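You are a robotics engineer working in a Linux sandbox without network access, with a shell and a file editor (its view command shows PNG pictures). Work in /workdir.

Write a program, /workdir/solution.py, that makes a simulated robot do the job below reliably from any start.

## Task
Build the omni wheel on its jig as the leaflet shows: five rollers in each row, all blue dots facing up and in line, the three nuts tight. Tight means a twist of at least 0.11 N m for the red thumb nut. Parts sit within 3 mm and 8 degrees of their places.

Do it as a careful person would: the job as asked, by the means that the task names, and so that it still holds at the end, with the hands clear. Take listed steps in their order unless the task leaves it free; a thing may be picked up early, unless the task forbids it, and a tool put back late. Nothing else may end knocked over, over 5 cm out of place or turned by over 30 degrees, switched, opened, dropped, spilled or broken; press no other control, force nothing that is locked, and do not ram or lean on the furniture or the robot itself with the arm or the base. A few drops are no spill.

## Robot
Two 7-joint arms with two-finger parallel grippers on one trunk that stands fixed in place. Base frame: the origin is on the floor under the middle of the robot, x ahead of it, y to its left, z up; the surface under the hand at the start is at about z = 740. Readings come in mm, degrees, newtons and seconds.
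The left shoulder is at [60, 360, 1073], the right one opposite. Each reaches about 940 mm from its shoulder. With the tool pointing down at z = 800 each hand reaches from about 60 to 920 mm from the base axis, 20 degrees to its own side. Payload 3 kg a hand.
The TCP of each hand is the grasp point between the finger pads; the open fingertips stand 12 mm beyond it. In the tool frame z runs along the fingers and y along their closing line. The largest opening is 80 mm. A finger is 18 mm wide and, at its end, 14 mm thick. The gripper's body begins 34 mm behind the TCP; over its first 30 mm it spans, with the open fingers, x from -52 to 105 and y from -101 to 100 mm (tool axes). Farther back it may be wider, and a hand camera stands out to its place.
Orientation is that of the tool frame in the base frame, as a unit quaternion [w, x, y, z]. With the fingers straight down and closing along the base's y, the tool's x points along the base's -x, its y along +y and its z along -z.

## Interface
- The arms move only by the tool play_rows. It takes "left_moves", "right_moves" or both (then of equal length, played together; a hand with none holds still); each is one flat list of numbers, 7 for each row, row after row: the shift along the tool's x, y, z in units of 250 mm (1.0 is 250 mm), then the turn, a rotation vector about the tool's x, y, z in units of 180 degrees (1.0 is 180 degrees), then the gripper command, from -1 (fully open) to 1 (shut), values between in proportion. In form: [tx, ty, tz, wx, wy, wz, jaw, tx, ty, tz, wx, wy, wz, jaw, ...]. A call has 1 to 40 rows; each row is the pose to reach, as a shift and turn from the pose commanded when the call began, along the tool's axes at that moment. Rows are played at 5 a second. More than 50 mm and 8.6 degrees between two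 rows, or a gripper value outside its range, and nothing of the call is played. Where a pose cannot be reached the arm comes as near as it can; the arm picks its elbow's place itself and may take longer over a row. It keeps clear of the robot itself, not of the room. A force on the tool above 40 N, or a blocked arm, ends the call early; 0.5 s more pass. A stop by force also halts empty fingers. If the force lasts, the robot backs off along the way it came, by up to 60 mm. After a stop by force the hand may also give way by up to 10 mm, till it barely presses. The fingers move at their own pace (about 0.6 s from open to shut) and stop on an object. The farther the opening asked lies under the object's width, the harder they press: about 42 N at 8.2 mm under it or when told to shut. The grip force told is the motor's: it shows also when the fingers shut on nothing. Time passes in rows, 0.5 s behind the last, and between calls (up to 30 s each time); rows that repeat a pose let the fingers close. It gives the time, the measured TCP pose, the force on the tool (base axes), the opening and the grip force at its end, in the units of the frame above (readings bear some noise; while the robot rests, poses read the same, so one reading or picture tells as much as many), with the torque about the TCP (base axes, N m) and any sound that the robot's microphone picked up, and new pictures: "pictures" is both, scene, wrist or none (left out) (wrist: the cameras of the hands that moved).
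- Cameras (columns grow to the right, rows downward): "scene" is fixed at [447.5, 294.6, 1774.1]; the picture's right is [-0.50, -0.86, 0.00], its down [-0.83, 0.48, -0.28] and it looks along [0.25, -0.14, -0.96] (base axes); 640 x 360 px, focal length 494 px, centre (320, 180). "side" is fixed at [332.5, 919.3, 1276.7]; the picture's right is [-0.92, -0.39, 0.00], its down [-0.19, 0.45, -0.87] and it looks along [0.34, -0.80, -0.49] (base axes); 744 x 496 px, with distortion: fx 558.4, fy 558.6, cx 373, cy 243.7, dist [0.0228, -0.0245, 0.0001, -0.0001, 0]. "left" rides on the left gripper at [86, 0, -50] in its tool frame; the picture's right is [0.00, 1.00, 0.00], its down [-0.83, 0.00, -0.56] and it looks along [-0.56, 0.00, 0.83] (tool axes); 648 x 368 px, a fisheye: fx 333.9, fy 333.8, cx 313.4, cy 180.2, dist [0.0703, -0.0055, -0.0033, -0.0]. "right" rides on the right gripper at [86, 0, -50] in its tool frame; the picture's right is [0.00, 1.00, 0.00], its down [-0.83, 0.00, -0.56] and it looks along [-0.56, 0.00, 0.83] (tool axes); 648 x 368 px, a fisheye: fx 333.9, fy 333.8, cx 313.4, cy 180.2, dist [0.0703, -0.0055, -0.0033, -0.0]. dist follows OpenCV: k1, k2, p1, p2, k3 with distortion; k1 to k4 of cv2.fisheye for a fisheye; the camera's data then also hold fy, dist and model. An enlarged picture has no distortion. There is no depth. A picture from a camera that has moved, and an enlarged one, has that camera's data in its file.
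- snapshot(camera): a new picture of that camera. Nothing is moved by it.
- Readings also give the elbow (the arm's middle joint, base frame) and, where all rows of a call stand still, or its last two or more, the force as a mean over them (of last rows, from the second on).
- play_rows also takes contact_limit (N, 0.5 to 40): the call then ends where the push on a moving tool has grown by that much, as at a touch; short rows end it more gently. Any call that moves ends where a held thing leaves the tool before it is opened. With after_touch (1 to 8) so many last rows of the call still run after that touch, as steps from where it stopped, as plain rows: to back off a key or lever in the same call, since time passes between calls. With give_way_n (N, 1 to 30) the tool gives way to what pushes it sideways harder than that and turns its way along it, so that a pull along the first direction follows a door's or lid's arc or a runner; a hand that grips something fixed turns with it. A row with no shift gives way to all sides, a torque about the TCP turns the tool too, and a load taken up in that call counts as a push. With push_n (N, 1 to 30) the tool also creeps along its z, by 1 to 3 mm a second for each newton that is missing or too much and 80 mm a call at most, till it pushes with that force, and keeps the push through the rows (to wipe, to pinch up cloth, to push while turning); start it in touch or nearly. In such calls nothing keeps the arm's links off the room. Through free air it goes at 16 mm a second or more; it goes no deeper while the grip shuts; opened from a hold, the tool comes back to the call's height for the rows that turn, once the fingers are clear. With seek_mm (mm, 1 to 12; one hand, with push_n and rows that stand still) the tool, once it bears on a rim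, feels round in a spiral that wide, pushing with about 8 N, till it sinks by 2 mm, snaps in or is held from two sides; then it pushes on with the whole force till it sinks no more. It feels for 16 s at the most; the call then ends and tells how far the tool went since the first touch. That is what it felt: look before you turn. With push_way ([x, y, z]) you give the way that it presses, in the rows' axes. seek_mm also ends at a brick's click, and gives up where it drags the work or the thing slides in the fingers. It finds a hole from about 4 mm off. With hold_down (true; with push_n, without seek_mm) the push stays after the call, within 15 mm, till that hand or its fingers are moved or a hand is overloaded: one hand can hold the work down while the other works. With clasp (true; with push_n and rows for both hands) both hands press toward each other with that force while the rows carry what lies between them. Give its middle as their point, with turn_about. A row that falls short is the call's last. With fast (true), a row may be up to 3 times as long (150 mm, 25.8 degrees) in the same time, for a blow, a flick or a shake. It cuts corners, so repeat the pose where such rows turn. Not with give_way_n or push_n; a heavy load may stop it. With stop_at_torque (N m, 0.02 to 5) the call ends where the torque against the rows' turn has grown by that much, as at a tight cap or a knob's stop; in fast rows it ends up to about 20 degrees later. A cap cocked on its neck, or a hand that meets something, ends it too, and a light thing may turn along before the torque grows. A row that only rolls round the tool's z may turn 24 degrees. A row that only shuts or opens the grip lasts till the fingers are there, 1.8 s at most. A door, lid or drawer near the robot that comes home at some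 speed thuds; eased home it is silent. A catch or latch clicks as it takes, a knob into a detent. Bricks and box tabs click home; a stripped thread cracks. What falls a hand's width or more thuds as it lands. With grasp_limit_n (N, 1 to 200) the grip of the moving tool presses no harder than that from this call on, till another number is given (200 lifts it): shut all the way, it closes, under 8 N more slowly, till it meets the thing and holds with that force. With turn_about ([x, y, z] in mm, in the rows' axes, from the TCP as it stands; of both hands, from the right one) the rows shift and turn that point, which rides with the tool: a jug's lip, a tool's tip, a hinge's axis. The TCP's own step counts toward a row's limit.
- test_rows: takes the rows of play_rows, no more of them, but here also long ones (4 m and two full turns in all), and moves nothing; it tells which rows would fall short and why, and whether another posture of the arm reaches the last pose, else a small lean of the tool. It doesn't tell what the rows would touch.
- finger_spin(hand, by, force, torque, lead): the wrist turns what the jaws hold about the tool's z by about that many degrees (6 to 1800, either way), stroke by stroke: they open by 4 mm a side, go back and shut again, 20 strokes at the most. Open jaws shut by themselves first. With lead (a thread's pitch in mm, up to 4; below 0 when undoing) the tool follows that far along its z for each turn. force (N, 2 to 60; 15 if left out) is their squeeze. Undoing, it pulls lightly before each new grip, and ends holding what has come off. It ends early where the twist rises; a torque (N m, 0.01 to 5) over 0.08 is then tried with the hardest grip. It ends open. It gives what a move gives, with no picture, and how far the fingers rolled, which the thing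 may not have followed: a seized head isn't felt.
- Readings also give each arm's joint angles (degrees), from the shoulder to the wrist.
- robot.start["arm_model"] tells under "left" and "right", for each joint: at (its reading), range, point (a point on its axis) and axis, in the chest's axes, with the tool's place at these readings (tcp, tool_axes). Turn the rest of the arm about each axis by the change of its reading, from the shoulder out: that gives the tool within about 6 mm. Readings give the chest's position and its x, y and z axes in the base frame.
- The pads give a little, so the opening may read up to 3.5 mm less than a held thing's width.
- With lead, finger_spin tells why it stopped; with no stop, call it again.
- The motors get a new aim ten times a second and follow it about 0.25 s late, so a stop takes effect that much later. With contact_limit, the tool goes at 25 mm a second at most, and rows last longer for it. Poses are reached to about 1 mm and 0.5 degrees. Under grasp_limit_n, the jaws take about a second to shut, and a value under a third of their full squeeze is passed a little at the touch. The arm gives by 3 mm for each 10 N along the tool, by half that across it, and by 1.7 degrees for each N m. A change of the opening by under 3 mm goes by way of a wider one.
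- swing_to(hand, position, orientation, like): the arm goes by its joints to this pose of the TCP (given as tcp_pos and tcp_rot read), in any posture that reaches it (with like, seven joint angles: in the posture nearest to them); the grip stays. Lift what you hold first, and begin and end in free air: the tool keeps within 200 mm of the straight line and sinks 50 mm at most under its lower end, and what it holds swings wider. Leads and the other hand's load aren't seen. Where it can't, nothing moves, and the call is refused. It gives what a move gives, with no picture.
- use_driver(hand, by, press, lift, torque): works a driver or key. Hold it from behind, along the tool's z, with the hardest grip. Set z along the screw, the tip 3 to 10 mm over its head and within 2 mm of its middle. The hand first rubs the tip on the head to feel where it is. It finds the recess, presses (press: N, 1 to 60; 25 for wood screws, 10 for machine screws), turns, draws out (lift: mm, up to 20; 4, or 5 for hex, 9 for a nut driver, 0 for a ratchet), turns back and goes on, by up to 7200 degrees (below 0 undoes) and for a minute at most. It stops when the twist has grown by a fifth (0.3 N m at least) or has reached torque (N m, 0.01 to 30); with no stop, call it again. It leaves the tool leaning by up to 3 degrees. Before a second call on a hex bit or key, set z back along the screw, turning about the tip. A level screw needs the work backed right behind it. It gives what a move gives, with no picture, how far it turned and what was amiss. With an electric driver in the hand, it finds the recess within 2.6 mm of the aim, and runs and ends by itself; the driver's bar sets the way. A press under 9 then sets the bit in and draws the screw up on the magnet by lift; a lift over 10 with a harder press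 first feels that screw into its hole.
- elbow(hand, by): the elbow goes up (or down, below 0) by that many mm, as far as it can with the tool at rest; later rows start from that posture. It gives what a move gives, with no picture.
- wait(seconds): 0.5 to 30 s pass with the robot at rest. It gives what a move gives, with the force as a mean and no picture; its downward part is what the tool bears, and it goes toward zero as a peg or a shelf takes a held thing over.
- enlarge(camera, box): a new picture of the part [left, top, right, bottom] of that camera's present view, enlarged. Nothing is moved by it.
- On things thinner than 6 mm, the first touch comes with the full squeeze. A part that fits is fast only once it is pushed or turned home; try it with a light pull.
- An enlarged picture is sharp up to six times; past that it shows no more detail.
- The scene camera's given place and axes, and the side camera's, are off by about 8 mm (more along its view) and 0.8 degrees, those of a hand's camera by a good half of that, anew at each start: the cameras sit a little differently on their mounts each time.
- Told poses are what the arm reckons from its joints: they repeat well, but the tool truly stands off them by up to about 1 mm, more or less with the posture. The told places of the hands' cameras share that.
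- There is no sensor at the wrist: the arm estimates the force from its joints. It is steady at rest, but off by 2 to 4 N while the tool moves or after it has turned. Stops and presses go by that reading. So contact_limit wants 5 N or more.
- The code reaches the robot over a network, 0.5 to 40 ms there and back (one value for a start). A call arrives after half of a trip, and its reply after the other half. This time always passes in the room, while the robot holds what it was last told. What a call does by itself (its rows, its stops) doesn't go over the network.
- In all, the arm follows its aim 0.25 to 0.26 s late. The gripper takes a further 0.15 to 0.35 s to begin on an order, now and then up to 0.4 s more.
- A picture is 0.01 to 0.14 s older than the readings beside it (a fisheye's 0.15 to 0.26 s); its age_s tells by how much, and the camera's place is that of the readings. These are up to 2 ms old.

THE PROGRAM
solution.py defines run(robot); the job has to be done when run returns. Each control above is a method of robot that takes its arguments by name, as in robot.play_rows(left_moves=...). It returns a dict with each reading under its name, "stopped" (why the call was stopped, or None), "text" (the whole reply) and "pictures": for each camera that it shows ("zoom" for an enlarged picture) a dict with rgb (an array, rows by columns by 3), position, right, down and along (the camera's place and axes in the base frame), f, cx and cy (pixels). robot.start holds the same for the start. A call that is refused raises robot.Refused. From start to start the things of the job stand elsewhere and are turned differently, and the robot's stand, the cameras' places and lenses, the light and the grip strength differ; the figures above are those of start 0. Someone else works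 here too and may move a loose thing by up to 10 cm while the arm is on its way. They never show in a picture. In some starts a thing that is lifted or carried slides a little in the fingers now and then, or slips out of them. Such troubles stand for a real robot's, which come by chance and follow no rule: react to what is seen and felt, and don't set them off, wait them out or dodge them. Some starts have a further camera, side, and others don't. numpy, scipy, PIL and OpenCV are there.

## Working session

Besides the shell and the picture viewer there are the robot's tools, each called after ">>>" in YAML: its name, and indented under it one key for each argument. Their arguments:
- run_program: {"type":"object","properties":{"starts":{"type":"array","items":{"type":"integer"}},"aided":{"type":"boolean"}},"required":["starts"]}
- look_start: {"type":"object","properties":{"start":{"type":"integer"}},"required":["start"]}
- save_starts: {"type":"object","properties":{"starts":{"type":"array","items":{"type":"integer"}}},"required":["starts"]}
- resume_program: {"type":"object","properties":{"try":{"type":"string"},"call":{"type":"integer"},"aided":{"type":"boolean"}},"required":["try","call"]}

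Start 0 reads:
t: 0.0
left_tcp_pos: [426.4, 427.3, 1076.6]
left_tcp_rot: [0.0, 0.001, 1.0, 0.001]
left_force: [0.0, 0.0, 0.0]
left_torque: [0.0, 0.0, 0.0]
left_gripper_width: 79.9
left_gripper_force: 0.0
left_joint angles: [-8.8, -31.5, -1.4, 148.7, -0.9, 62.8, -9.7]
left_elbow: [-34.0, 347.9, 1385.9]
right_tcp_pos: [607.9, -0.1, 1004.7]
right_tcp_rot: [0.0, 0.0, 1.0, 0.0]
right_force: [0.0, 0.0, 0.0]
right_torque: [0.0, 0.0, 0.0]
right_gripper_width: 79.9
right_gripper_force: 0.1
right_joint angles: [29.4, 22.0, 4.4, 98.5, -1.9, 59.5, 34.5]
right_elbow: [225.9, -259.1, 1334.9]
chest position: [0.0, -0.2, 1072.9]
chest axes: [[1.0, 0.0, 0.0], [0.0, 1.0, 0.0], [0.0, 0.0, 1.0]]
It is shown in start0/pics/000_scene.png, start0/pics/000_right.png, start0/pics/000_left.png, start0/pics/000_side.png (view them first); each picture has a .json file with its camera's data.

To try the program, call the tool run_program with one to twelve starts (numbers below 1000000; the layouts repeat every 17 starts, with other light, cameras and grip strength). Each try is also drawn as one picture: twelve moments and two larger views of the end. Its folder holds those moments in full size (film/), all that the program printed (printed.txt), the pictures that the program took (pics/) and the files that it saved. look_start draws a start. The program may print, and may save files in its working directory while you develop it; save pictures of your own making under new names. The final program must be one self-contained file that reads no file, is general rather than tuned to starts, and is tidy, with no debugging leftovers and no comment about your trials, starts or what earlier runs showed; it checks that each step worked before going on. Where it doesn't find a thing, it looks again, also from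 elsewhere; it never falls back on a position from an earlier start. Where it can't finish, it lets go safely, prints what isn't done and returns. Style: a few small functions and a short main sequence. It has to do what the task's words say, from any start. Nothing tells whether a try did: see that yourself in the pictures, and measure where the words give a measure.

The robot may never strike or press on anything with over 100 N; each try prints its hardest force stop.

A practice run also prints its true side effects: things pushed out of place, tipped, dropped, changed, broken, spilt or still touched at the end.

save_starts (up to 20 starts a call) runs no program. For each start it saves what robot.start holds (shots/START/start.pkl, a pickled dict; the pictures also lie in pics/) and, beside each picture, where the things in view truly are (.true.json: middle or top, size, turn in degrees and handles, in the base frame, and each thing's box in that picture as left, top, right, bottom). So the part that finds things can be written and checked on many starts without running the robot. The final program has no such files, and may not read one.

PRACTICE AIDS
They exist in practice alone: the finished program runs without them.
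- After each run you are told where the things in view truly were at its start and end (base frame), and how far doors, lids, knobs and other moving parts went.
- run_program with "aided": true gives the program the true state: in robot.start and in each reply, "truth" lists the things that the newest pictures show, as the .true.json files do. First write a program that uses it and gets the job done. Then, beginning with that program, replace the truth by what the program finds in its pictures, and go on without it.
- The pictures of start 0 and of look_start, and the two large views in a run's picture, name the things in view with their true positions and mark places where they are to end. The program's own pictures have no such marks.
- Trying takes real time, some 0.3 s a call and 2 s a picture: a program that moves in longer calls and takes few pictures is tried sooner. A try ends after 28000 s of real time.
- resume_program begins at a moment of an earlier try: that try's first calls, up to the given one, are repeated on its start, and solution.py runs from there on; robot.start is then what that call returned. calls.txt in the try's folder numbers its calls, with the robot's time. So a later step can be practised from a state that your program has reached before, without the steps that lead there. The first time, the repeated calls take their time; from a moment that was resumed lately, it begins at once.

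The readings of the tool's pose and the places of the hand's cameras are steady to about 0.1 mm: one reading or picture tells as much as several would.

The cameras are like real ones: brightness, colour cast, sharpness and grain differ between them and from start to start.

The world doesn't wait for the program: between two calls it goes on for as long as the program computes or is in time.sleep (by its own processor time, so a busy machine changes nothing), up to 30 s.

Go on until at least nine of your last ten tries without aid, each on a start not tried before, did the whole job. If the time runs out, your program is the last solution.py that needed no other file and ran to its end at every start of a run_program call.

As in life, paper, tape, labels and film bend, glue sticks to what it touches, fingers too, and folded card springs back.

```bash
cd /workdir; ls -laR . | head -50; for f in start0/pics/*.json; do echo $f; cat $f; echo; done; nproc; free -g; python3 -V
```

```text
.:
total 16
drwxr-xr-x  4 agent agent 4096 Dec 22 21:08 .
drwxr-xr-x 22 root  root  4096 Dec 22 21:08 ..
drwxr-xr-x  2 agent agent 4096 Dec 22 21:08 pics
drwxr-xr-x  3 agent agent 4096 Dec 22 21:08 start0

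./pics:
total 8
drwxr-xr-x 2 agent agent 4096 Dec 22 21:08 .
drwxr-xr-x 4 agent agent 4096 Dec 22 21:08 ..

./start0:
total 12
drwxr-xr-x 3 agent agent 4096 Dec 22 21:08 .
drwxr-xr-x 4 agent agent 4096 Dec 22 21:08 ..
drwxr-xr-x 2 agent agent 4096 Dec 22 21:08 pics

./start0/pics:
total 1536
drwxr-xr-x 2 agent agent   4096 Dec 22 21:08 .
drwxr-xr-x 3 agent agent   4096 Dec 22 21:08 ..
-rw-r--r-- 1 agent agent    268 Jan  1  1970 000_left.json
-rw-r--r-- 1 agent agent 307793 Jan  1  1970 000_left.png
-rw-r--r-- 1 agent agent    264 Jan  1  1970 000_right.json
-rw-r--r-- 1 agent agent 295674 Jan  1  1970 000_right.png
-rw-r--r-- 1 agent agent    197 Jan  1  1970 000_scene.json
-rw-r--r-- 1 agent agent 389488 Jan  1  1970 000_scene.png
-rw-r--r-- 1 agent agent    276 Jan  1  1970 000_side.json
-rw-r--r-- 1 agent agent 544701 Jan  1  1970 000_side.png
start0/pics/000_left.json
{"position": [342.0, 427.7, 1126.8], "right": [0.0017, 1.0, 0.0013], "down": [0.8264, -0.0022, 0.5631], "along": [0.5631, 0.0001, -0.8264], "f": 333.9, "cx": 313.4, "cy": 180.2, "fy": 333.8, "dist": [0.0703, -0.0055, -0.0033, -0.0], "model": "fisheye", "age_s": 0.187}
start0/pics/000_right.json
{"position": [522.1, 0.3, 1054.6], "right": [0.0002, 1.0, 0.0004], "down": [0.826, -0.0004, 0.5636], "along": [0.5636, 0.0001, -0.826], "f": 333.9, "cx": 313.4, "cy": 180.2, "fy": 333.8, "dist": [0.0703, -0.0055, -0.0033, -0.0], "model": "fisheye", "age_s": 0.202}
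start0/pics/000_scene.json
{"position": [447.5, 294.6, 1774.1], "right": [-0.5031, -0.8642, 0.0], "down": [-0.8285, 0.4823, -0.2845], "along": [0.2458, -0.1431, -0.9587], "f": 494.5, "cx": 320.0, "cy": 180.0, "age_s": 0.031}
start0/pics/000_side.json
{"position": [332.5, 919.3, 1276.7], "right": [-0.9215, -0.3884, 0.0], "down": [-0.1917, 0.4549, -0.8696], "along": [0.3377, -0.8014, -0.4937], "f": 558.4, "cx": 373.0, "cy": 243.7, "fy": 558.6, "dist": [0.0228, -0.0245, 0.0001, -0.0001, 0], "model": "radial", "age_s": 0.039}
2
               total        used        free      shared  buff/cache   available
Mem:               3           0           3           0           0           3
Swap:              0           0           0
Python 3.13.15
```

View /workdir/start0/pics/000_scene.png

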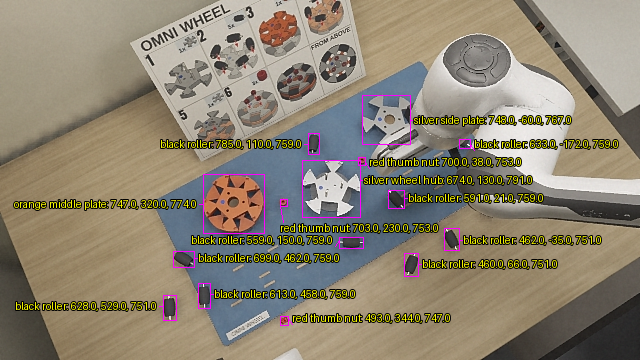

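View /workdir/start0/pics/000_right.png

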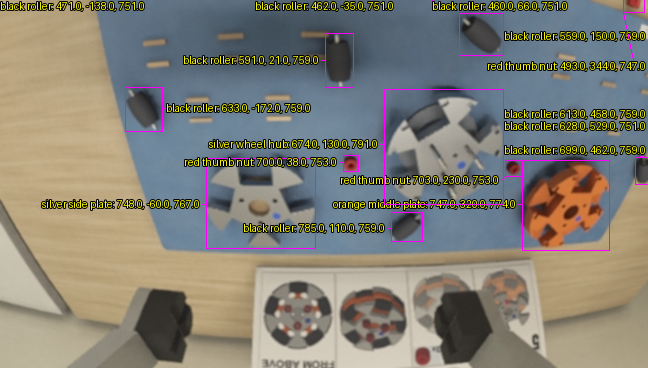

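View /workdir/start0/pics/000_left.png

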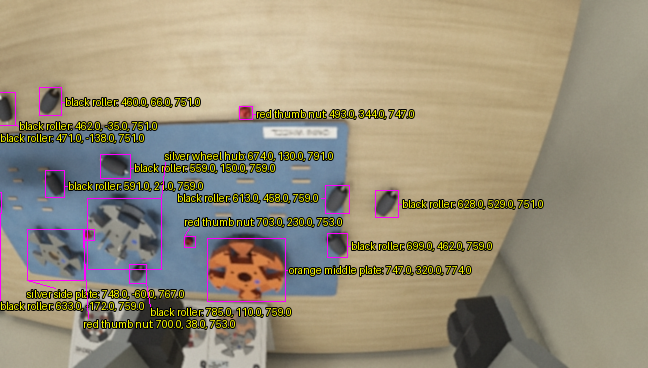

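View /workdir/start0/pics/000_side.png

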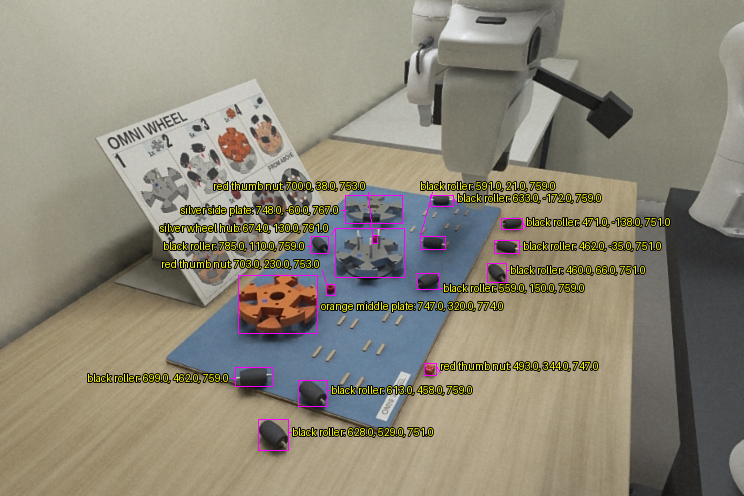

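>>> save_starts:
  starts: [0,1,2,3,4,5,6,7,8,9,10,11,12,13,14,15,16]

```text
shots/0: start.pkl, pics/000_scene.true.json, pics/000_right.true.json, pics/000_left.true.json, pics/000_side.true.json
shots/1: start.pkl, pics/000_scene.true.json, pics/000_right.true.json, pics/000_left.true.json, pics/000_side.true.json
shots/2: start.pkl, pics/000_scene.true.json, pics/000_right.true.json, pics/000_left.true.json, pics/000_side.true.json
shots/3: start.pkl, pics/000_scene.true.json, pics/000_right.true.json, pics/000_left.true.json, pics/000_side.true.json
shots/4: start.pkl, pics/000_scene.true.json, pics/000_right.true.json, pics/000_left.true.json, pics/000_side.true.json
shots/5: start.pkl, pics/000_scene.true.json, pics/000_right.true.json, pics/000_left.true.json, pics/000_side.true.json
shots/6: start.pkl, pics/000_scene.true.json, pics/000_right.true.json, pics/000_left.true.json, pics/000_side.true.json
shots/7: start.pkl, pics/000_scene.true.json, pics/000_right.true.json, pics/000_left.true.json, pics/000_side.true.json
shots/8: start.pkl, pics/000_scene.true.json, pics/000_right.true.json, pics/000_left.true.json, pics/000_side.true.json
shots/9: start.pkl, pics/000_scene.true.json, pics/000_right.true.json, pics/000_left.true.json, pics/000_side.true.json
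shots/10: start.pkl, pics/000_scene.true.json, pics/000_right.true.json, pics/000_left.true.json, pics/000_side.true.json
shots/11: start.pkl, pics/000_scene.true.json, pics/000_right.true.json, pics/000_left.true.json, pics/000_side.true.json
shots/12: start.pkl, pics/000_scene.true.json, pics/000_right.true.json, pics/000_left.true.json, pics/000_side.true.json
shots/13: start.pkl, pics/000_scene.true.json, pics/000_right.true.json, pics/000_left.true.json, pics/000_side.true.json
shots/14: start.pkl, pics/000_scene.true.json, pics/000_right.true.json, pics/000_left.true.json, pics/000_side.true.json
shots/15: start.pkl, pics/000_scene.true.json, pics/000_right.true.json, pics/000_left.true.json, pics/000_side.true.json
shots/16: start.pkl, pics/000_scene.true.json, pics/000_right.true.json, pics/000_left.true.json, pics/000_side.true.json
```

```bash
cd /workdir; ls -R shots/0; cat shots/0/pics/000_side.true.json; python3 -c "
import pickle
d=pickle.load(open('shots/0/start.pkl','rb'))
for k,v in d.items():
    if k=='pictures':
        for c,p in v.items(): print(c,{a:(b if a!='rgb' else b.shape) for a,b in p.items()})
    else: print(k,repr(v))
"; python3 -c "import cv2,scipy,numpy;print(cv2.__version__,scipy.__version__,numpy.__version__)"; pip list 2>/dev/null
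```

```text
shots/0:
pics
start.pkl

shots/0/pics:
000_left.json
000_left.png
000_left.true.json
000_right.json
000_right.png
000_right.true.json
000_scene.json
000_scene.png
000_scene.true.json
000_side.json
000_side.png
000_side.true.json
{"time_s": 0.0, "things": [{"name": "orange middle plate", "centre": [747.0, 320.0, 774.0], "size": [121.0, 121.0, 24.0], "yaw": -90.0, "tilt": 0, "foot_top_z": [762.0, 785.0], "box": [238, 275, 317, 333]}, {"name": "silver side plate", "centre": [748.0, -60.0, 767.0], "size": [121.0, 118.0, 9.0], "yaw": -90.0, "tilt": 0, "foot_top_z": [762.0, 771.0], "box": [345, 195, 402, 223]}, {"name": "black roller", "centre": [462.0, -35.0, 751.0], "size": [48.0, 22.0, 22.0], "yaw": 173.0, "tilt": 0, "foot_top_z": [740.0, 762.0], "box": [494, 240, 519, 253]}, {"name": "black roller", "centre": [699.0, 462.0, 759.0], "size": [48.0, 22.0, 22.0], "yaw": 32.0, "tilt": 0, "foot_top_z": [748.0, 770.0], "box": [235, 367, 272, 386]}, {"name": "black roller", "centre": [628.0, 529.0, 751.0], "size": [48.0, 22.0, 22.0], "yaw": -22.0, "tilt": 0, "foot_top_z": [740.0, 762.0], "box": [258, 419, 288, 450]}, {"name": "black roller", "centre": [559.0, 150.0, 759.0], "size": [48.0, 22.0, 22.0], "yaw": -120.0, "tilt": 0, "foot_top_z": [748.0, 770.0], "box": [417, 273, 439, 289]}, {"name": "black roller", "centre": [613.0, 458.0, 759.0], "size": [48.0, 22.0, 22.0], "yaw": -23.0, "tilt": 0, "foot_top_z": [748.0, 770.0], "box": [298, 380, 327, 406]}, {"name": "black roller", "centre": [471.0, -138.0, 751.0], "size": [48.0, 22.0, 22.0], "yaw": -138.0, "tilt": 135, "foot_top_z": [735.0, 767.0], "box": [501, 218, 522, 229]}, {"name": "black roller", "centre": [460.0, 66.0, 751.0], "size": [48.0, 22.0, 22.0], "yaw": 129.0, "tilt": 0, "foot_top_z": [740.0, 762.0], "box":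 [487, 263, 506, 282]}, {"name": "black roller", "centre": [633.0, -172.0, 759.0], "size": [48.0, 22.0, 22.0], "yaw": -156.0, "tilt": 0, "foot_top_z": [748.0, 770.0], "box": [430, 195, 453, 206]}, {"name": "black roller", "centre": [785.0, 110.0, 759.0], "size": [48.0, 22.0, 22.0], "yaw": 143.0, "tilt": 0, "foot_top_z": [748.0, 770.0], "box": [311, 236, 328, 253]}, {"name": "black roller", "centre": [591.0, 21.0, 759.0], "size": [48.0, 22.0, 22.0], "yaw": 6.0, "tilt": 0, "foot_top_z": [748.0, 770.0], "box": [420, 236, 445, 249]}, {"name": "red thumb nut", "centre": [493.0, 344.0, 747.0], "size": [14.0, 14.0, 11.0], "yaw": -92.0, "tilt": 90, "foot_top_z": [737.0, 756.0], "box": [424, 363, 436, 375]}, {"name": "red thumb nut", "centre": [700.0, 38.0, 753.0], "size": [14.0, 14.0, 11.0], "yaw": 10.0, "tilt": 0, "foot_top_z": [748.0, 759.0], "box": [372, 235, 377, 243]}, {"name": "red thumb nut", "centre": [703.0, 230.0, 753.0], "size": [14.0, 14.0, 11.0], "yaw": 94.0, "tilt": 0, "foot_top_z": [748.0, 759.0], "box": [326, 284, 335, 295]}, {"name": "silver wheel hub", "centre": [674.0, 130.0, 791.0], "size": [121.0, 118.0, 54.0], "yaw": -90.0, "tilt": 0, "foot_top_z": [764.0, 818.0], "box": [335, 228, 404, 277]}]}stopped None
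text 't: 0.0\nleft_tcp_pos: [426.4, 427.3, 1076.6]\nleft_tcp_rot: [0.0, 0.001, 1.0, 0.001]\nleft_force: [0.0, 0.0, 0.0]\nleft_torque: [0.0, 0.0, 0.0]\nleft_gripper_width: 79.9\nleft_gripper_force: 0.0\nleft_joint angles: [-8.8, -31.5, -1.4, 148.7, -0.9, 62.8, -9.7]\nleft_elbow: [-34.0, 347.9, 1385.9]\nright_tcp_pos: [607.9, -0.1, 1004.7]\nright_tcp_rot: [0.0, 0.0, 1.0, 0.0]\nright_force: [0.0, 0.0, 0.0]\nright_torque: [0.0, 0.0, 0.0]\nright_gripper_width: 79.9\nright_gripper_force: 0.1\nright_joint angles: [29.4, 22.0, 4.4, 98.5, -1.9, 59.5, 34.5]\nright_elbow: [225.9, -259.1, 1334.9]\nchest position: [0.0, -0.2, 1072.9]\nchest axes: [[1.0, 0.0, 0.0], [0.0, 1.0, 0.0], [0.0, 0.0, 1.0]]'
t 0.0
left_tcp_pos [426.4, 427.3, 1076.6]
left_tcp_rot [0.0, 0.001, 1.0, 0.001]
left_force [0.0, 0.0, 0.0]
left_torque [0.0, 0.0, 0.0]
left_gripper_width 79.9
left_gripper_force 0.0
left_joint angles [-8.8, -31.5, -1.4, 148.7, -0.9, 62.8, -9.7]
left_elbow [-34.0, 347.9, 1385.9]
right_tcp_pos [607.9, -0.1, 1004.7]
right_tcp_rot [0.0, 0.0, 1.0, 0.0]
right_force [0.0, 0.0, 0.0]
right_torque [0.0, 0.0, 0.0]
right_gripper_width 79.9
right_gripper_force 0.1
right_joint angles [29.4, 22.0, 4.4, 98.5, -1.9, 59.5, 34.5]
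right_elbow [225.9, -259.1, 1334.9]
chest position [0.0, -0.2, 1072.9]
chest axes [[1.0, 0.0, 0.0], [0.0, 1.0, 0.0], [0.0, 0.0, 1.0]]
scene {'position': array([ 447.5,  294.6, 1774.1]), 'right': array([-0.5031, -0.8642,  0.    ]), 'down': array([-0.8285,  0.4823, -0.2845]), 'along': array([ 0.2458, -0.1431, -0.9587]), 'f': 494.5, 'cx': 320.0, 'cy': 180.0, 'age_s': 0.031, 'rgb': (360, 640, 3)}
right {'position': array([5.2210e+02, 3.0000e-01, 1.0546e+03]), 'right': array([2.e-04, 1.e+00, 4.e-04]), 'down': array([ 8.260e-01, -4.000e-04,  5.636e-01]), 'along': array([ 5.636e-01,  1.000e-04, -8.260e-01]), 'f': 333.9, 'cx': 313.4, 'cy': 180.2, 'fy': 333.8, 'dist': array([ 0.0703, -0.0055, -0.0033, -0.    ]), 'model': 'fisheye', 'age_s': 0.202, 'rgb': (368, 648, 3)}
left {'position': array([ 342. ,  427.7, 1126.8]), 'right': array([0.0017, 1.    , 0.0013]), 'down': array([ 0.8264, -0.0022,  0.5631]), 'along': array([ 5.631e-01,  1.000e-04, -8.264e-01]), 'f': 333.9, 'cx': 313.4, 'cy': 180.2, 'fy': 333.8, 'dist': array([ 0.0703, -0.0055, -0.0033, -0.    ]), 'model': 'fisheye', 'age_s': 0.187, 'rgb': (368, 648, 3)}
side {'position': array([ 332.5,  919.3, 1276.7]), 'right': array([-0.9215, -0.3884,  0.    ]), 'down': array([-0.1917,  0.4549, -0.8696]), 'along': array([ 0.3377, -0.8014, -0.4937]), 'f': 558.4, 'cx': 373.0, 'cy': 243.7, 'fy': 558.6, 'dist': array([ 0.0228, -0.0245,  0.0001, -0.0001,  0.    ]), 'model': 'radial', 'age_s': 0.039, 'rgb': (496, 744, 3)}
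arm_model {'left': {'at': [-8.82, -31.51, -1.44, 148.68, -0.92, 62.81, -9.74], 'range': [[-164.0, 164.0], [-99.0, 99.0], [-164.0, 164.0], [6.0, 174.0], [-164.0, 164.0], [-33.0, 179.0], [-209.0, 119.0]], 'point': [[60.0, 360.0, 0.0], [60.0, 360.0, 0.0], [-103.2, 334.7, 269.4], [-34.0, 347.5, 312.5], [339.7, 412.4, 210.5], [339.7, 412.4, 210.5], [426.4, 427.2, 103.5]], 'axis': [[0.0, 0.0, -1.0], [-0.1534, 0.9882, 0.0], [0.5164, 0.0802, -0.8526], [-0.1745, 0.9846, -0.0131], [-0.877, -0.1493, 0.4567], [-0.1673, 0.9859, 0.0011], [0.0, -0.0011, 1.0]], 'slides': [False, False, False, False, False, False, False], 'tcp': [426.4, 427.3, 3.5], 'tool_axes': [[-1.0, 0.0018, 0.0], [0.0018, 1.0, 0.0011], [0.0, 0.0011, -1.0]]}, 'right': {'at': [29.42, 22.01, 4.41, 98.52, -1.93, 59.51, 34.51], 'range': [[-164.0, 164.0], [-99.0, 99.0], [-164.0, 164.0], [6.0, 174.0], [-164.0, 164.0], [-33.0, 179.0], [-209.0, 119.0]], 'point': [[60.0, -360.0, 0.0], [60.0, -360.0, 0.0], [163.1, -301.8, 293.0], [226.4, -258.8, 262.2], [535.3, -50.0, 138.6], [535.3, -50.0, 138.6], [607.9, -0.2, 31.7]], 'axis': [[0.0, 0.0, 1.0], [-0.4913, 0.871, 0.0], [0.3264, 0.1841, 0.9272], [-0.5519, 0.8334, 0.0288], [0.7105, 0.4881, -0.5068], [-0.5663, 0.8242, -0.0002], [0.0006, 0.0002, -1.0]], 'slides': [False, False, False, False, False, False, False], 'tcp': [608.0, -0.1, -68.3], 'tool_axes': [[-1.0, 0.0002, -0.0006], [0.0002, 1.0, 0.0002], [0.0006, 0.0002, -1.0]]}}
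4.12.0 1.16.1 2.3.5
```

```bash
cd /workdir; cat > /tmp/a.py <<'E'
import json,glob,pickle
for s in range(17):
    T={}
    for f in glob.glob(f'shots/{s}/pics/*.true.json'):
        for t in json.load(open(f))['things']:
            T[(t['name'],tuple(t['centre']))]=t
    d=pickle.load(open(f'shots/{s}/start.pkl','rb'))
    print('== start',s,len(T),d['left_tcp_pos'],d['right_tcp_pos'],d['chest position'],list(d['pictures']), d['pictures']['scene']['position'],d['pictures']['scene']['f'],d['pictures']['right']['f'],d['pictures']['right']['rgb'].shape)
    for k in sorted(T):
        t=T[k]
        if 'roller' in k[0]: continue
        print('  ',t['name'],t['centre'],t['yaw'],t['tilt'],t['foot_top_z'])
    print('   rollers',[(int(t['centre'][0]),int(t['centre'][1]),int(t['centre'][2])) for k,t in sorted(T.items()) if 'roller' in k[0]])
E
python3 /tmp/a.py
python3 -c "
from PIL import Image
ims=[Image.open(f'/workdir/shots/{s}/pics/000_scene.png') for s in range(17)]
W=Image.new('RGB',(640*3,360*3))
for i in range(9): W.paste(ims[i],(640*(i%3),360*(i//3)))
W.save('/tmp/m1.png')
W=Image.new('RGB',(640*3,360*3))
for i in range(8): W.paste(ims[9+i],(640*(i%3),360*(i//3)))
W.save('/tmp/m2.png')
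"
```

```text
== start 0 16 [426.4, 427.3, 1076.6] [607.9, -0.1, 1004.7] [0.0, -0.2, 1072.9] ['scene', 'right', 'left', 'side'] [ 447.5  294.6 1774.1] 494.5 333.9 (368, 648, 3)
   orange middle plate [747.0, 320.0, 774.0] -90.0 0 [762.0, 785.0]
   red thumb nut [493.0, 344.0, 747.0] -92.0 90 [737.0, 756.0]
   red thumb nut [700.0, 38.0, 753.0] 10.0 0 [748.0, 759.0]
   red thumb nut [703.0, 230.0, 753.0] 94.0 0 [748.0, 759.0]
   silver side plate [748.0, -60.0, 767.0] -90.0 0 [762.0, 771.0]
   silver wheel hub [674.0, 130.0, 791.0] -90.0 0 [764.0, 818.0]
   rollers [(460, 66, 751), (462, -35, 751), (471, -138, 751), (559, 150, 759), (591, 21, 759), (613, 458, 759), (628, 529, 751), (633, -172, 759), (699, 462, 759), (785, 110, 759)]
== start 1 16 [467.4, 247.7, 1053.2] [550.8, -106.5, 1067.4] [0.1, -0.0, 1073.1] ['scene', 'right', 'left', 'side'] [ 895.5  163.4 1719.7] 450.9 333.9 (368, 648, 3)
   orange middle plate [747.0, 220.0, 774.0] -90.0 0 [762.0, 785.0]
   red thumb nut [445.0, 141.0, 745.0] 91.0 0 [740.0, 751.0]
   red thumb nut [644.0, 114.0, 753.0] 155.0 0 [748.0, 759.0]
   red thumb nut [828.0, -2.0, 753.0] -91.0 0 [748.0, 759.0]
   silver side plate [748.0, -160.0, 767.0] -90.0 0 [762.0, 771.0]
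   silver wheel hub [674.0, 30.0, 791.0] -90.0 0 [764.0, 818.0]
   rollers [(387, 152, 751), (409, -174, 751), (452, 34, 751), (508, 196, 759), (510, -165, 759), (542, -246, 759), (697, 339, 759), (747, 334, 759), (792, 71, 759), (841, 204, 759)]
== start 2 16 [467.4, 335.4, 1027.2] [644.5, -212.7, 1029.5] [-0.1, 0.0, 1073.0] ['scene', 'right', 'left', 'side'] [ 218.5   75.3 1775.8] 357.7 333.9 (368, 648, 3)
   orange middle plate [747.0, 220.0, 774.0] -90.0 0 [762.0, 785.0]
   red thumb nut [749.0, 90.0, 753.0] -109.0 0 [748.0, 759.0]
   red thumb nut [750.0, -27.0, 753.0] -28.0 0 [748.0, 759.0]
   red thumb nut [820.0, 150.0, 753.0] -76.0 0 [748.0, 759.0]
   silver side plate [748.0, -160.0, 767.0] -90.0 0 [762.0, 771.0]
   silver wheel hub [674.0, 30.0, 791.0] -90.0 0 [764.0, 818.0]
   rollers [(452, -72, 751), (467, 101, 751), (480, -257, 751), (483, 313, 751), (509, 236, 759), (559, -67, 759), (581, -356, 751), (640, 358, 759), (711, -287, 759), (824, 19, 759)]
== start 3 16 [623.8, 299.6, 1046.0] [595.2, -153.8, 1016.9] [-0.2, 0.1, 1073.0] ['scene', 'right', 'left', 'side'] [ 933.   122.9 1711.3] 402.6 333.9 (368, 648, 3)
   orange middle plate [797.0, 220.0, 774.0] -90.0 0 [762.0, 785.0]
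   red thumb nut [591.0, -335.0, 745.0] 17.0 0 [740.0, 751.0]
   red thumb nut [652.0, 62.0, 753.0] 16.0 0 [748.0, 759.0]
   red thumb nut [804.0, -57.0, 753.0] -137.0 0 [748.0, 759.0]
   silver side plate [798.0, -160.0, 767.0] -90.0 0 [762.0, 771.0]
   silver wheel hub [724.0, 30.0, 791.0] -90.0 0 [764.0, 818.0]
   rollers [(477, -81, 751), (512, 107, 751), (521, 36, 751), (559, 168, 759), (587, -109, 759), (601, -182, 759), (659, 346, 759), (728, -70, 759), (763, 344, 759), (844, 20, 759)]
== start 4 16 [543.7, 231.7, 1068.8] [574.0, -309.9, 1065.1] [0.1, 0.0, 1073.1] ['scene', 'right', 'left', 'side'] [ 424.   -20.6 1788. ] 379.9 333.9 (368, 648, 3)
   orange middle plate [747.0, 120.0, 774.0] -90.0 0 [762.0, 785.0]
   red thumb nut [654.0, -192.0, 753.0] -78.0 0 [748.0, 759.0]
   red thumb nut [717.0, -168.0, 753.0] 122.0 0 [748.0, 759.0]
   red thumb nut [792.0, -109.0, 753.0] -173.0 0 [748.0, 759.0]
   silver side plate [748.0, -260.0, 767.0] -90.0 0 [762.0, 771.0]
   silver wheel hub [674.0, -70.0, 791.0] -90.0 0 [764.0, 818.0]
   rollers [(460, 42, 751), (465, -343, 751), (508, -111, 759), (510, 253, 759), (539, 114, 759), (605, -185, 760), (664, 326, 751), (706, 220, 759), (774, -169, 759), (839, -151, 759)]
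== start 5 16 [585.6, 352.0, 1050.6] [607.3, -138.8, 1031.4] [-0.0, 0.0, 1073.0] ['scene', 'right', 'left', 'side'] [ 957.3 -531.8 1503.1] 379.4 333.9 (368, 648, 3)
   orange middle plate [747.0, 170.0, 774.0] -90.0 0 [762.0, 785.0]
   red thumb nut [431.0, 236.0, 745.0] 160.0 0 [740.0, 751.0]
   red thumb nut [523.0, -263.0, 753.0] -32.0 0 [748.0, 759.0]
   red thumb nut [715.0, 338.0, 745.0] 180.0 0 [740.0, 751.0]
   silver side plate [748.0, -210.0, 767.0] -90.0 0 [762.0, 771.0]
   silver wheel hub [674.0, -20.0, 791.0] -90.0 0 [764.0, 818.0]
   rollers [(458, -128, 751), (464, -60, 751), (473, 155, 751), (511, 126, 759), (572, -371, 755), (582, 222, 759), (624, 87, 759), (640, 242, 759), (642, 393, 751), (786, -21, 759)]
== start 6 16 [523.5, 302.1, 1105.8] [654.9, -154.3, 1017.6] [-0.0, -0.0, 1073.0] ['scene', 'right', 'left', 'side'] [ 143.2  162.2 2052.5] 494.5 333.9 (368, 648, 3)
   orange middle plate [747.0, 270.0, 774.0] -90.0 0 [762.0, 785.0]
   red thumb nut [532.0, -84.0, 753.0] 93.0 0 [748.0, 759.0]
   red thumb nut [580.0, 102.0, 753.0] 108.0 0 [748.0, 759.0]
   red thumb nut [594.0, 6.0, 753.0] 177.0 0 [748.0, 759.0]
   silver side plate [748.0, -110.0, 767.0] -90.0 0 [762.0, 771.0]
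   silver wheel hub [674.0, 80.0, 791.0] -90.0 0 [764.0, 818.0]
   rollers [(428, -146, 751), (451, 270, 751), (488, 188, 753), (513, 110, 759), (522, -18, 759), (527, 385, 759), (566, 56, 759), (648, -19, 759), (683, 180, 759), (801, 73, 759)]
== start 7 16 [560.5, 394.7, 1095.8] [407.6, -49.4, 1062.2] [0.1, 0.0, 1073.0] ['scene', 'right', 'left', 'side'] [ 428.6 -682.2 1392.1] 402.6 333.9 (368, 648, 3)
   orange middle plate [747.0, 220.0, 774.0] -90.0 0 [762.0, 785.0]
   red thumb nut [631.0, 135.0, 753.0] -18.0 0 [748.0, 759.0]
   red thumb nut [695.0, 172.0, 753.0] -94.0 0 [748.0, 759.0]
   red thumb nut [726.0, -204.0, 753.0] -180.0 0 [748.0, 759.0]
   silver side plate [748.0, -160.0, 767.0] -90.0 0 [762.0, 771.0]
   silver wheel hub [674.0, 30.0, 791.0] -90.0 0 [764.0, 818.0]
   rollers [(401, 142, 751), (467, 94, 751), (516, -195, 759), (538, -77, 759), (578, 353, 759), (587, 269, 759), (617, -317, 756), (650, -65, 759), (788, -59, 759), (797, 97, 759)]
== start 8 16 [406.1, 316.7, 1058.3] [483.6, -38.8, 1016.9] [0.1, -0.0, 1072.8] ['scene', 'right', 'left', 'side'] [ 435.    63.2 1804.8] 494.5 333.9 (368, 648, 3)
   orange middle plate [747.0, 270.0, 774.0] -90.0 0 [762.0, 785.0]
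   red thumb nut [510.0, 405.0, 753.0] -113.0 0 [748.0, 759.0]
   red thumb nut [662.0, 348.0, 753.0] 39.0 0 [748.0, 759.0]
   red thumb nut [759.0, 139.0, 753.0] -12.0 0 [748.0, 759.0]
   silver side plate [748.0, -110.0, 767.0] -90.0 0 [762.0, 771.0]
   silver wheel hub [674.0, 80.0, 791.0] -90.0 0 [764.0, 818.0]
   rollers [(450, 229, 751), (509, 144, 759), (515, 100, 759), (532, 328, 759), (576, -159, 759), (596, -291, 751), (603, 462, 751), (641, 293, 759), (796, 45, 759), (810, 128, 759)]
== start 9 16 [657.3, 186.2, 1016.1] [557.9, -358.3, 1049.2] [0.1, 0.1, 1072.9] ['scene', 'right', 'left', 'side'] [ 325.3   67.4 1763.3] 331.7 333.9 (368, 648, 3)
   orange middle plate [747.0, 20.0, 774.0] -90.0 0 [762.0, 785.0]
   red thumb nut [511.0, 111.0, 753.0] -73.0 0 [748.0, 759.0]
   red thumb nut [618.0, -296.0, 753.0] 39.0 0 [748.0, 759.0]
   red thumb nut [785.0, -110.0, 753.0] -150.0 0 [748.0, 759.0]
   silver side plate [748.0, -360.0, 767.0] -90.0 0 [762.0, 771.0]
   silver wheel hub [674.0, -170.0, 791.0] -90.0 0 [764.0, 818.0]
   rollers [(453, -93, 751), (459, -307, 751), (464, -256, 751), (464, 142, 751), (528, -1, 759), (537, -105, 759), (543, -388, 759), (584, -485, 759), (638, 44, 759), (784, -217, 759)]
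== start 10 16 [593.6, 238.7, 1017.3] [602.0, -234.2, 1044.1] [0.1, 0.0, 1073.0] ['scene', 'right', 'left', 'side'] [ 917.2  504.1 1552.6] 423.9 333.9 (368, 648, 3)
   orange middle plate [747.0, 120.0, 774.0] -90.0 0 [762.0, 785.0]
   red thumb nut [599.0, 110.0, 753.0] 10.0 0 [748.0, 759.0]
   red thumb nut [666.0, -218.0, 753.0] -85.0 0 [748.0, 759.0]
   red thumb nut [768.0, 17.0, 753.0] -174.0 0 [748.0, 759.0]
   silver side plate [748.0, -260.0, 767.0] -90.0 0 [762.0, 771.0]
   silver wheel hub [674.0, -70.0, 791.0] -90.0 0 [764.0, 818.0]
   rollers [(450, -81, 751), (458, 44, 751), (483, -21, 751), (507, -276, 759), (510, -338, 759), (529, 301, 751), (572, 16, 759), (607, -289, 760), (721, -474, 751), (739, -380, 759)]
== start 11 16 [498.4, 265.5, 1050.7] [595.1, -149.5, 1082.5] [-0.0, 0.1, 1072.8] ['scene', 'right', 'left', 'side'] [ 935.  207. 2078.] 494.5 333.9 (368, 648, 3)
   orange middle plate [747.0, 220.0, 774.0] -90.0 0 [762.0, 785.0]
   red thumb nut [472.0, 232.0, 745.0] 111.0 0 [740.0, 751.0]
   red thumb nut [700.0, 85.0, 753.0] 38.0 0 [748.0, 759.0]
   red thumb nut [793.0, 87.0, 753.0] 120.0 0 [748.0, 759.0]
   silver side plate [748.0, -160.0, 767.0] -90.0 0 [762.0, 771.0]
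   silver wheel hub [674.0, 30.0, 791.0] -90.0 0 [764.0, 818.0]
   rollers [(464, -90, 751), (474, 187, 751), (506, 369, 759), (516, -225, 759), (522, 71, 759), (614, 139, 759), (615, -104, 759), (626, -257, 759), (701, 336, 759), (814, -32, 759)]
== start 12 16 [648.7, 217.1, 1086.7] [623.9, -239.9, 1004.9] [0.0, 0.0, 1072.9] ['scene', 'right', 'left', 'side'] [ 177.    -8.6 1765.3] 415.0 333.9 (368, 648, 3)
   orange middle plate [747.0, 120.0, 774.0] -90.0 0 [762.0, 785.0]
   red thumb nut [521.0, -362.0, 753.0] 29.0 0 [748.0, 759.0]
   red thumb nut [524.0, -304.0, 753.0] 35.0 0 [748.0, 759.0]
   red thumb nut [604.0, 182.0, 753.0] -145.0 0 [748.0, 759.0]
   silver side plate [748.0, -260.0, 767.0] -90.0 0 [762.0, 771.0]
   silver wheel hub [674.0, -70.0, 791.0] -90.0 0 [764.0, 818.0]
   rollers [(454, -24, 751), (477, -209, 751), (509, -128, 759), (517, -18, 759), (524, 173, 759), (567, 92, 759), (620, -356, 759), (732, -380, 759), (740, 318, 751), (778, -129, 759)]
== start 13 16 [505.8, 224.6, 1003.8] [527.4, -213.4, 1055.5] [0.0, -0.1, 1072.9] ['scene', 'right', 'left', 'side'] [ 791.7   58.3 1729.4] 375.8 333.9 (368, 648, 3)
   orange middle plate [747.0, 120.0, 774.0] -90.0 0 [762.0, 785.0]
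   red thumb nut [469.0, -267.0, 745.0] 159.0 0 [740.0, 751.0]
   red thumb nut [495.0, -365.0, 745.0] -178.0 0 [740.0, 751.0]
   red thumb nut [822.0, 148.0, 753.0] -126.0 0 [748.0, 759.0]
   silver side plate [748.0, -260.0, 767.0] -90.0 0 [762.0, 771.0]
   silver wheel hub [674.0, -70.0, 791.0] -90.0 0 [764.0, 818.0]
   rollers [(428, 61, 751), (511, -135, 759), (529, 145, 759), (552, -437, 751), (554, 38, 759), (573, -33, 759), (594, -232, 759), (658, -392, 759), (789, -156, 759), (817, -9, 759)]
== start 14 16 [593.9, 337.9, 1058.9] [549.8, -193.1, 1021.8] [0.1, -0.1, 1072.8] ['scene', 'right', 'left', 'side'] [ 486.5   23.5 1785.4] 444.3 333.9 (368, 648, 3)
   orange middle plate [747.0, 270.0, 774.0] -90.0 0 [762.0, 785.0]
   red thumb nut [540.0, -198.0, 753.0] -52.0 0 [748.0, 759.0]
   red thumb nut [617.0, -24.0, 753.0] -13.0 0 [748.0, 759.0]
   red thumb nut [786.0, -23.0, 753.0] -124.0 0 [748.0, 759.0]
   silver side plate [748.0, -110.0, 767.0] -90.0 0 [762.0, 771.0]
   silver wheel hub [674.0, 80.0, 791.0] -90.0 0 [764.0, 818.0]
   rollers [(474, -103, 751), (493, 348, 755), (508, 290, 759), (544, 19, 759), (621, -130, 759), (630, -233, 759), (694, 384, 759), (726, -243, 759), (763, 172, 759), (835, 79, 759)]
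== start 15 16 [452.6, 242.9, 1058.5] [575.6, -160.9, 1036.2] [0.0, 0.1, 1073.0] ['scene', 'right', 'left', 'side'] [ -25.6 -901.  1629.2] 494.5 333.9 (368, 648, 3)
   orange middle plate [747.0, 120.0, 774.0] -90.0 0 [762.0, 785.0]
   red thumb nut [492.0, -362.0, 745.0] 99.0 0 [740.0, 751.0]
   red thumb nut [699.0, 246.0, 753.0] 112.0 0 [748.0, 759.0]
   red thumb nut [821.0, 51.0, 753.0] 142.0 0 [748.0, 759.0]
   silver side plate [748.0, -260.0, 767.0] -90.0 0 [762.0, 771.0]
   silver wheel hub [674.0, -70.0, 791.0] -90.0 0 [764.0, 818.0]
   rollers [(406, -243, 751), (438, 102, 751), (473, -173, 751), (478, 316, 751), (507, -66, 759), (527, 108, 759), (534, 10, 759), (545, -244, 759), (563, -442, 751), (790, -104, 759)]
== start 16 16 [584.4, 376.3, 1085.0] [628.7, -217.6, 1037.4] [0.1, -0.1, 1072.9] ['scene', 'right', 'left', 'side'] [ 294.   127.  1766.4] 365.4 333.9 (368, 648, 3)
   orange middle plate [747.0, 170.0, 774.0] -90.0 0 [762.0, 785.0]
   red thumb nut [540.0, -267.0, 753.0] 44.0 0 [748.0, 759.0]
   red thumb nut [554.0, -57.0, 753.0] -71.0 0 [748.0, 759.0]
   red thumb nut [812.0, -71.0, 753.0] -137.0 0 [748.0, 759.0]
   silver side plate [748.0, -210.0, 767.0] -90.0 0 [762.0, 771.0]
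   silver wheel hub [674.0, -20.0, 791.0] -90.0 0 [764.0, 818.0]
   rollers [(458, -195, 751), (460, 215, 751), (471, -50, 751), (471, 320, 751), (517, 128, 759), (559, 350, 751), (578, -328, 759), (614, -241, 759), (646, 289, 759), (688, -324, 759)]
```

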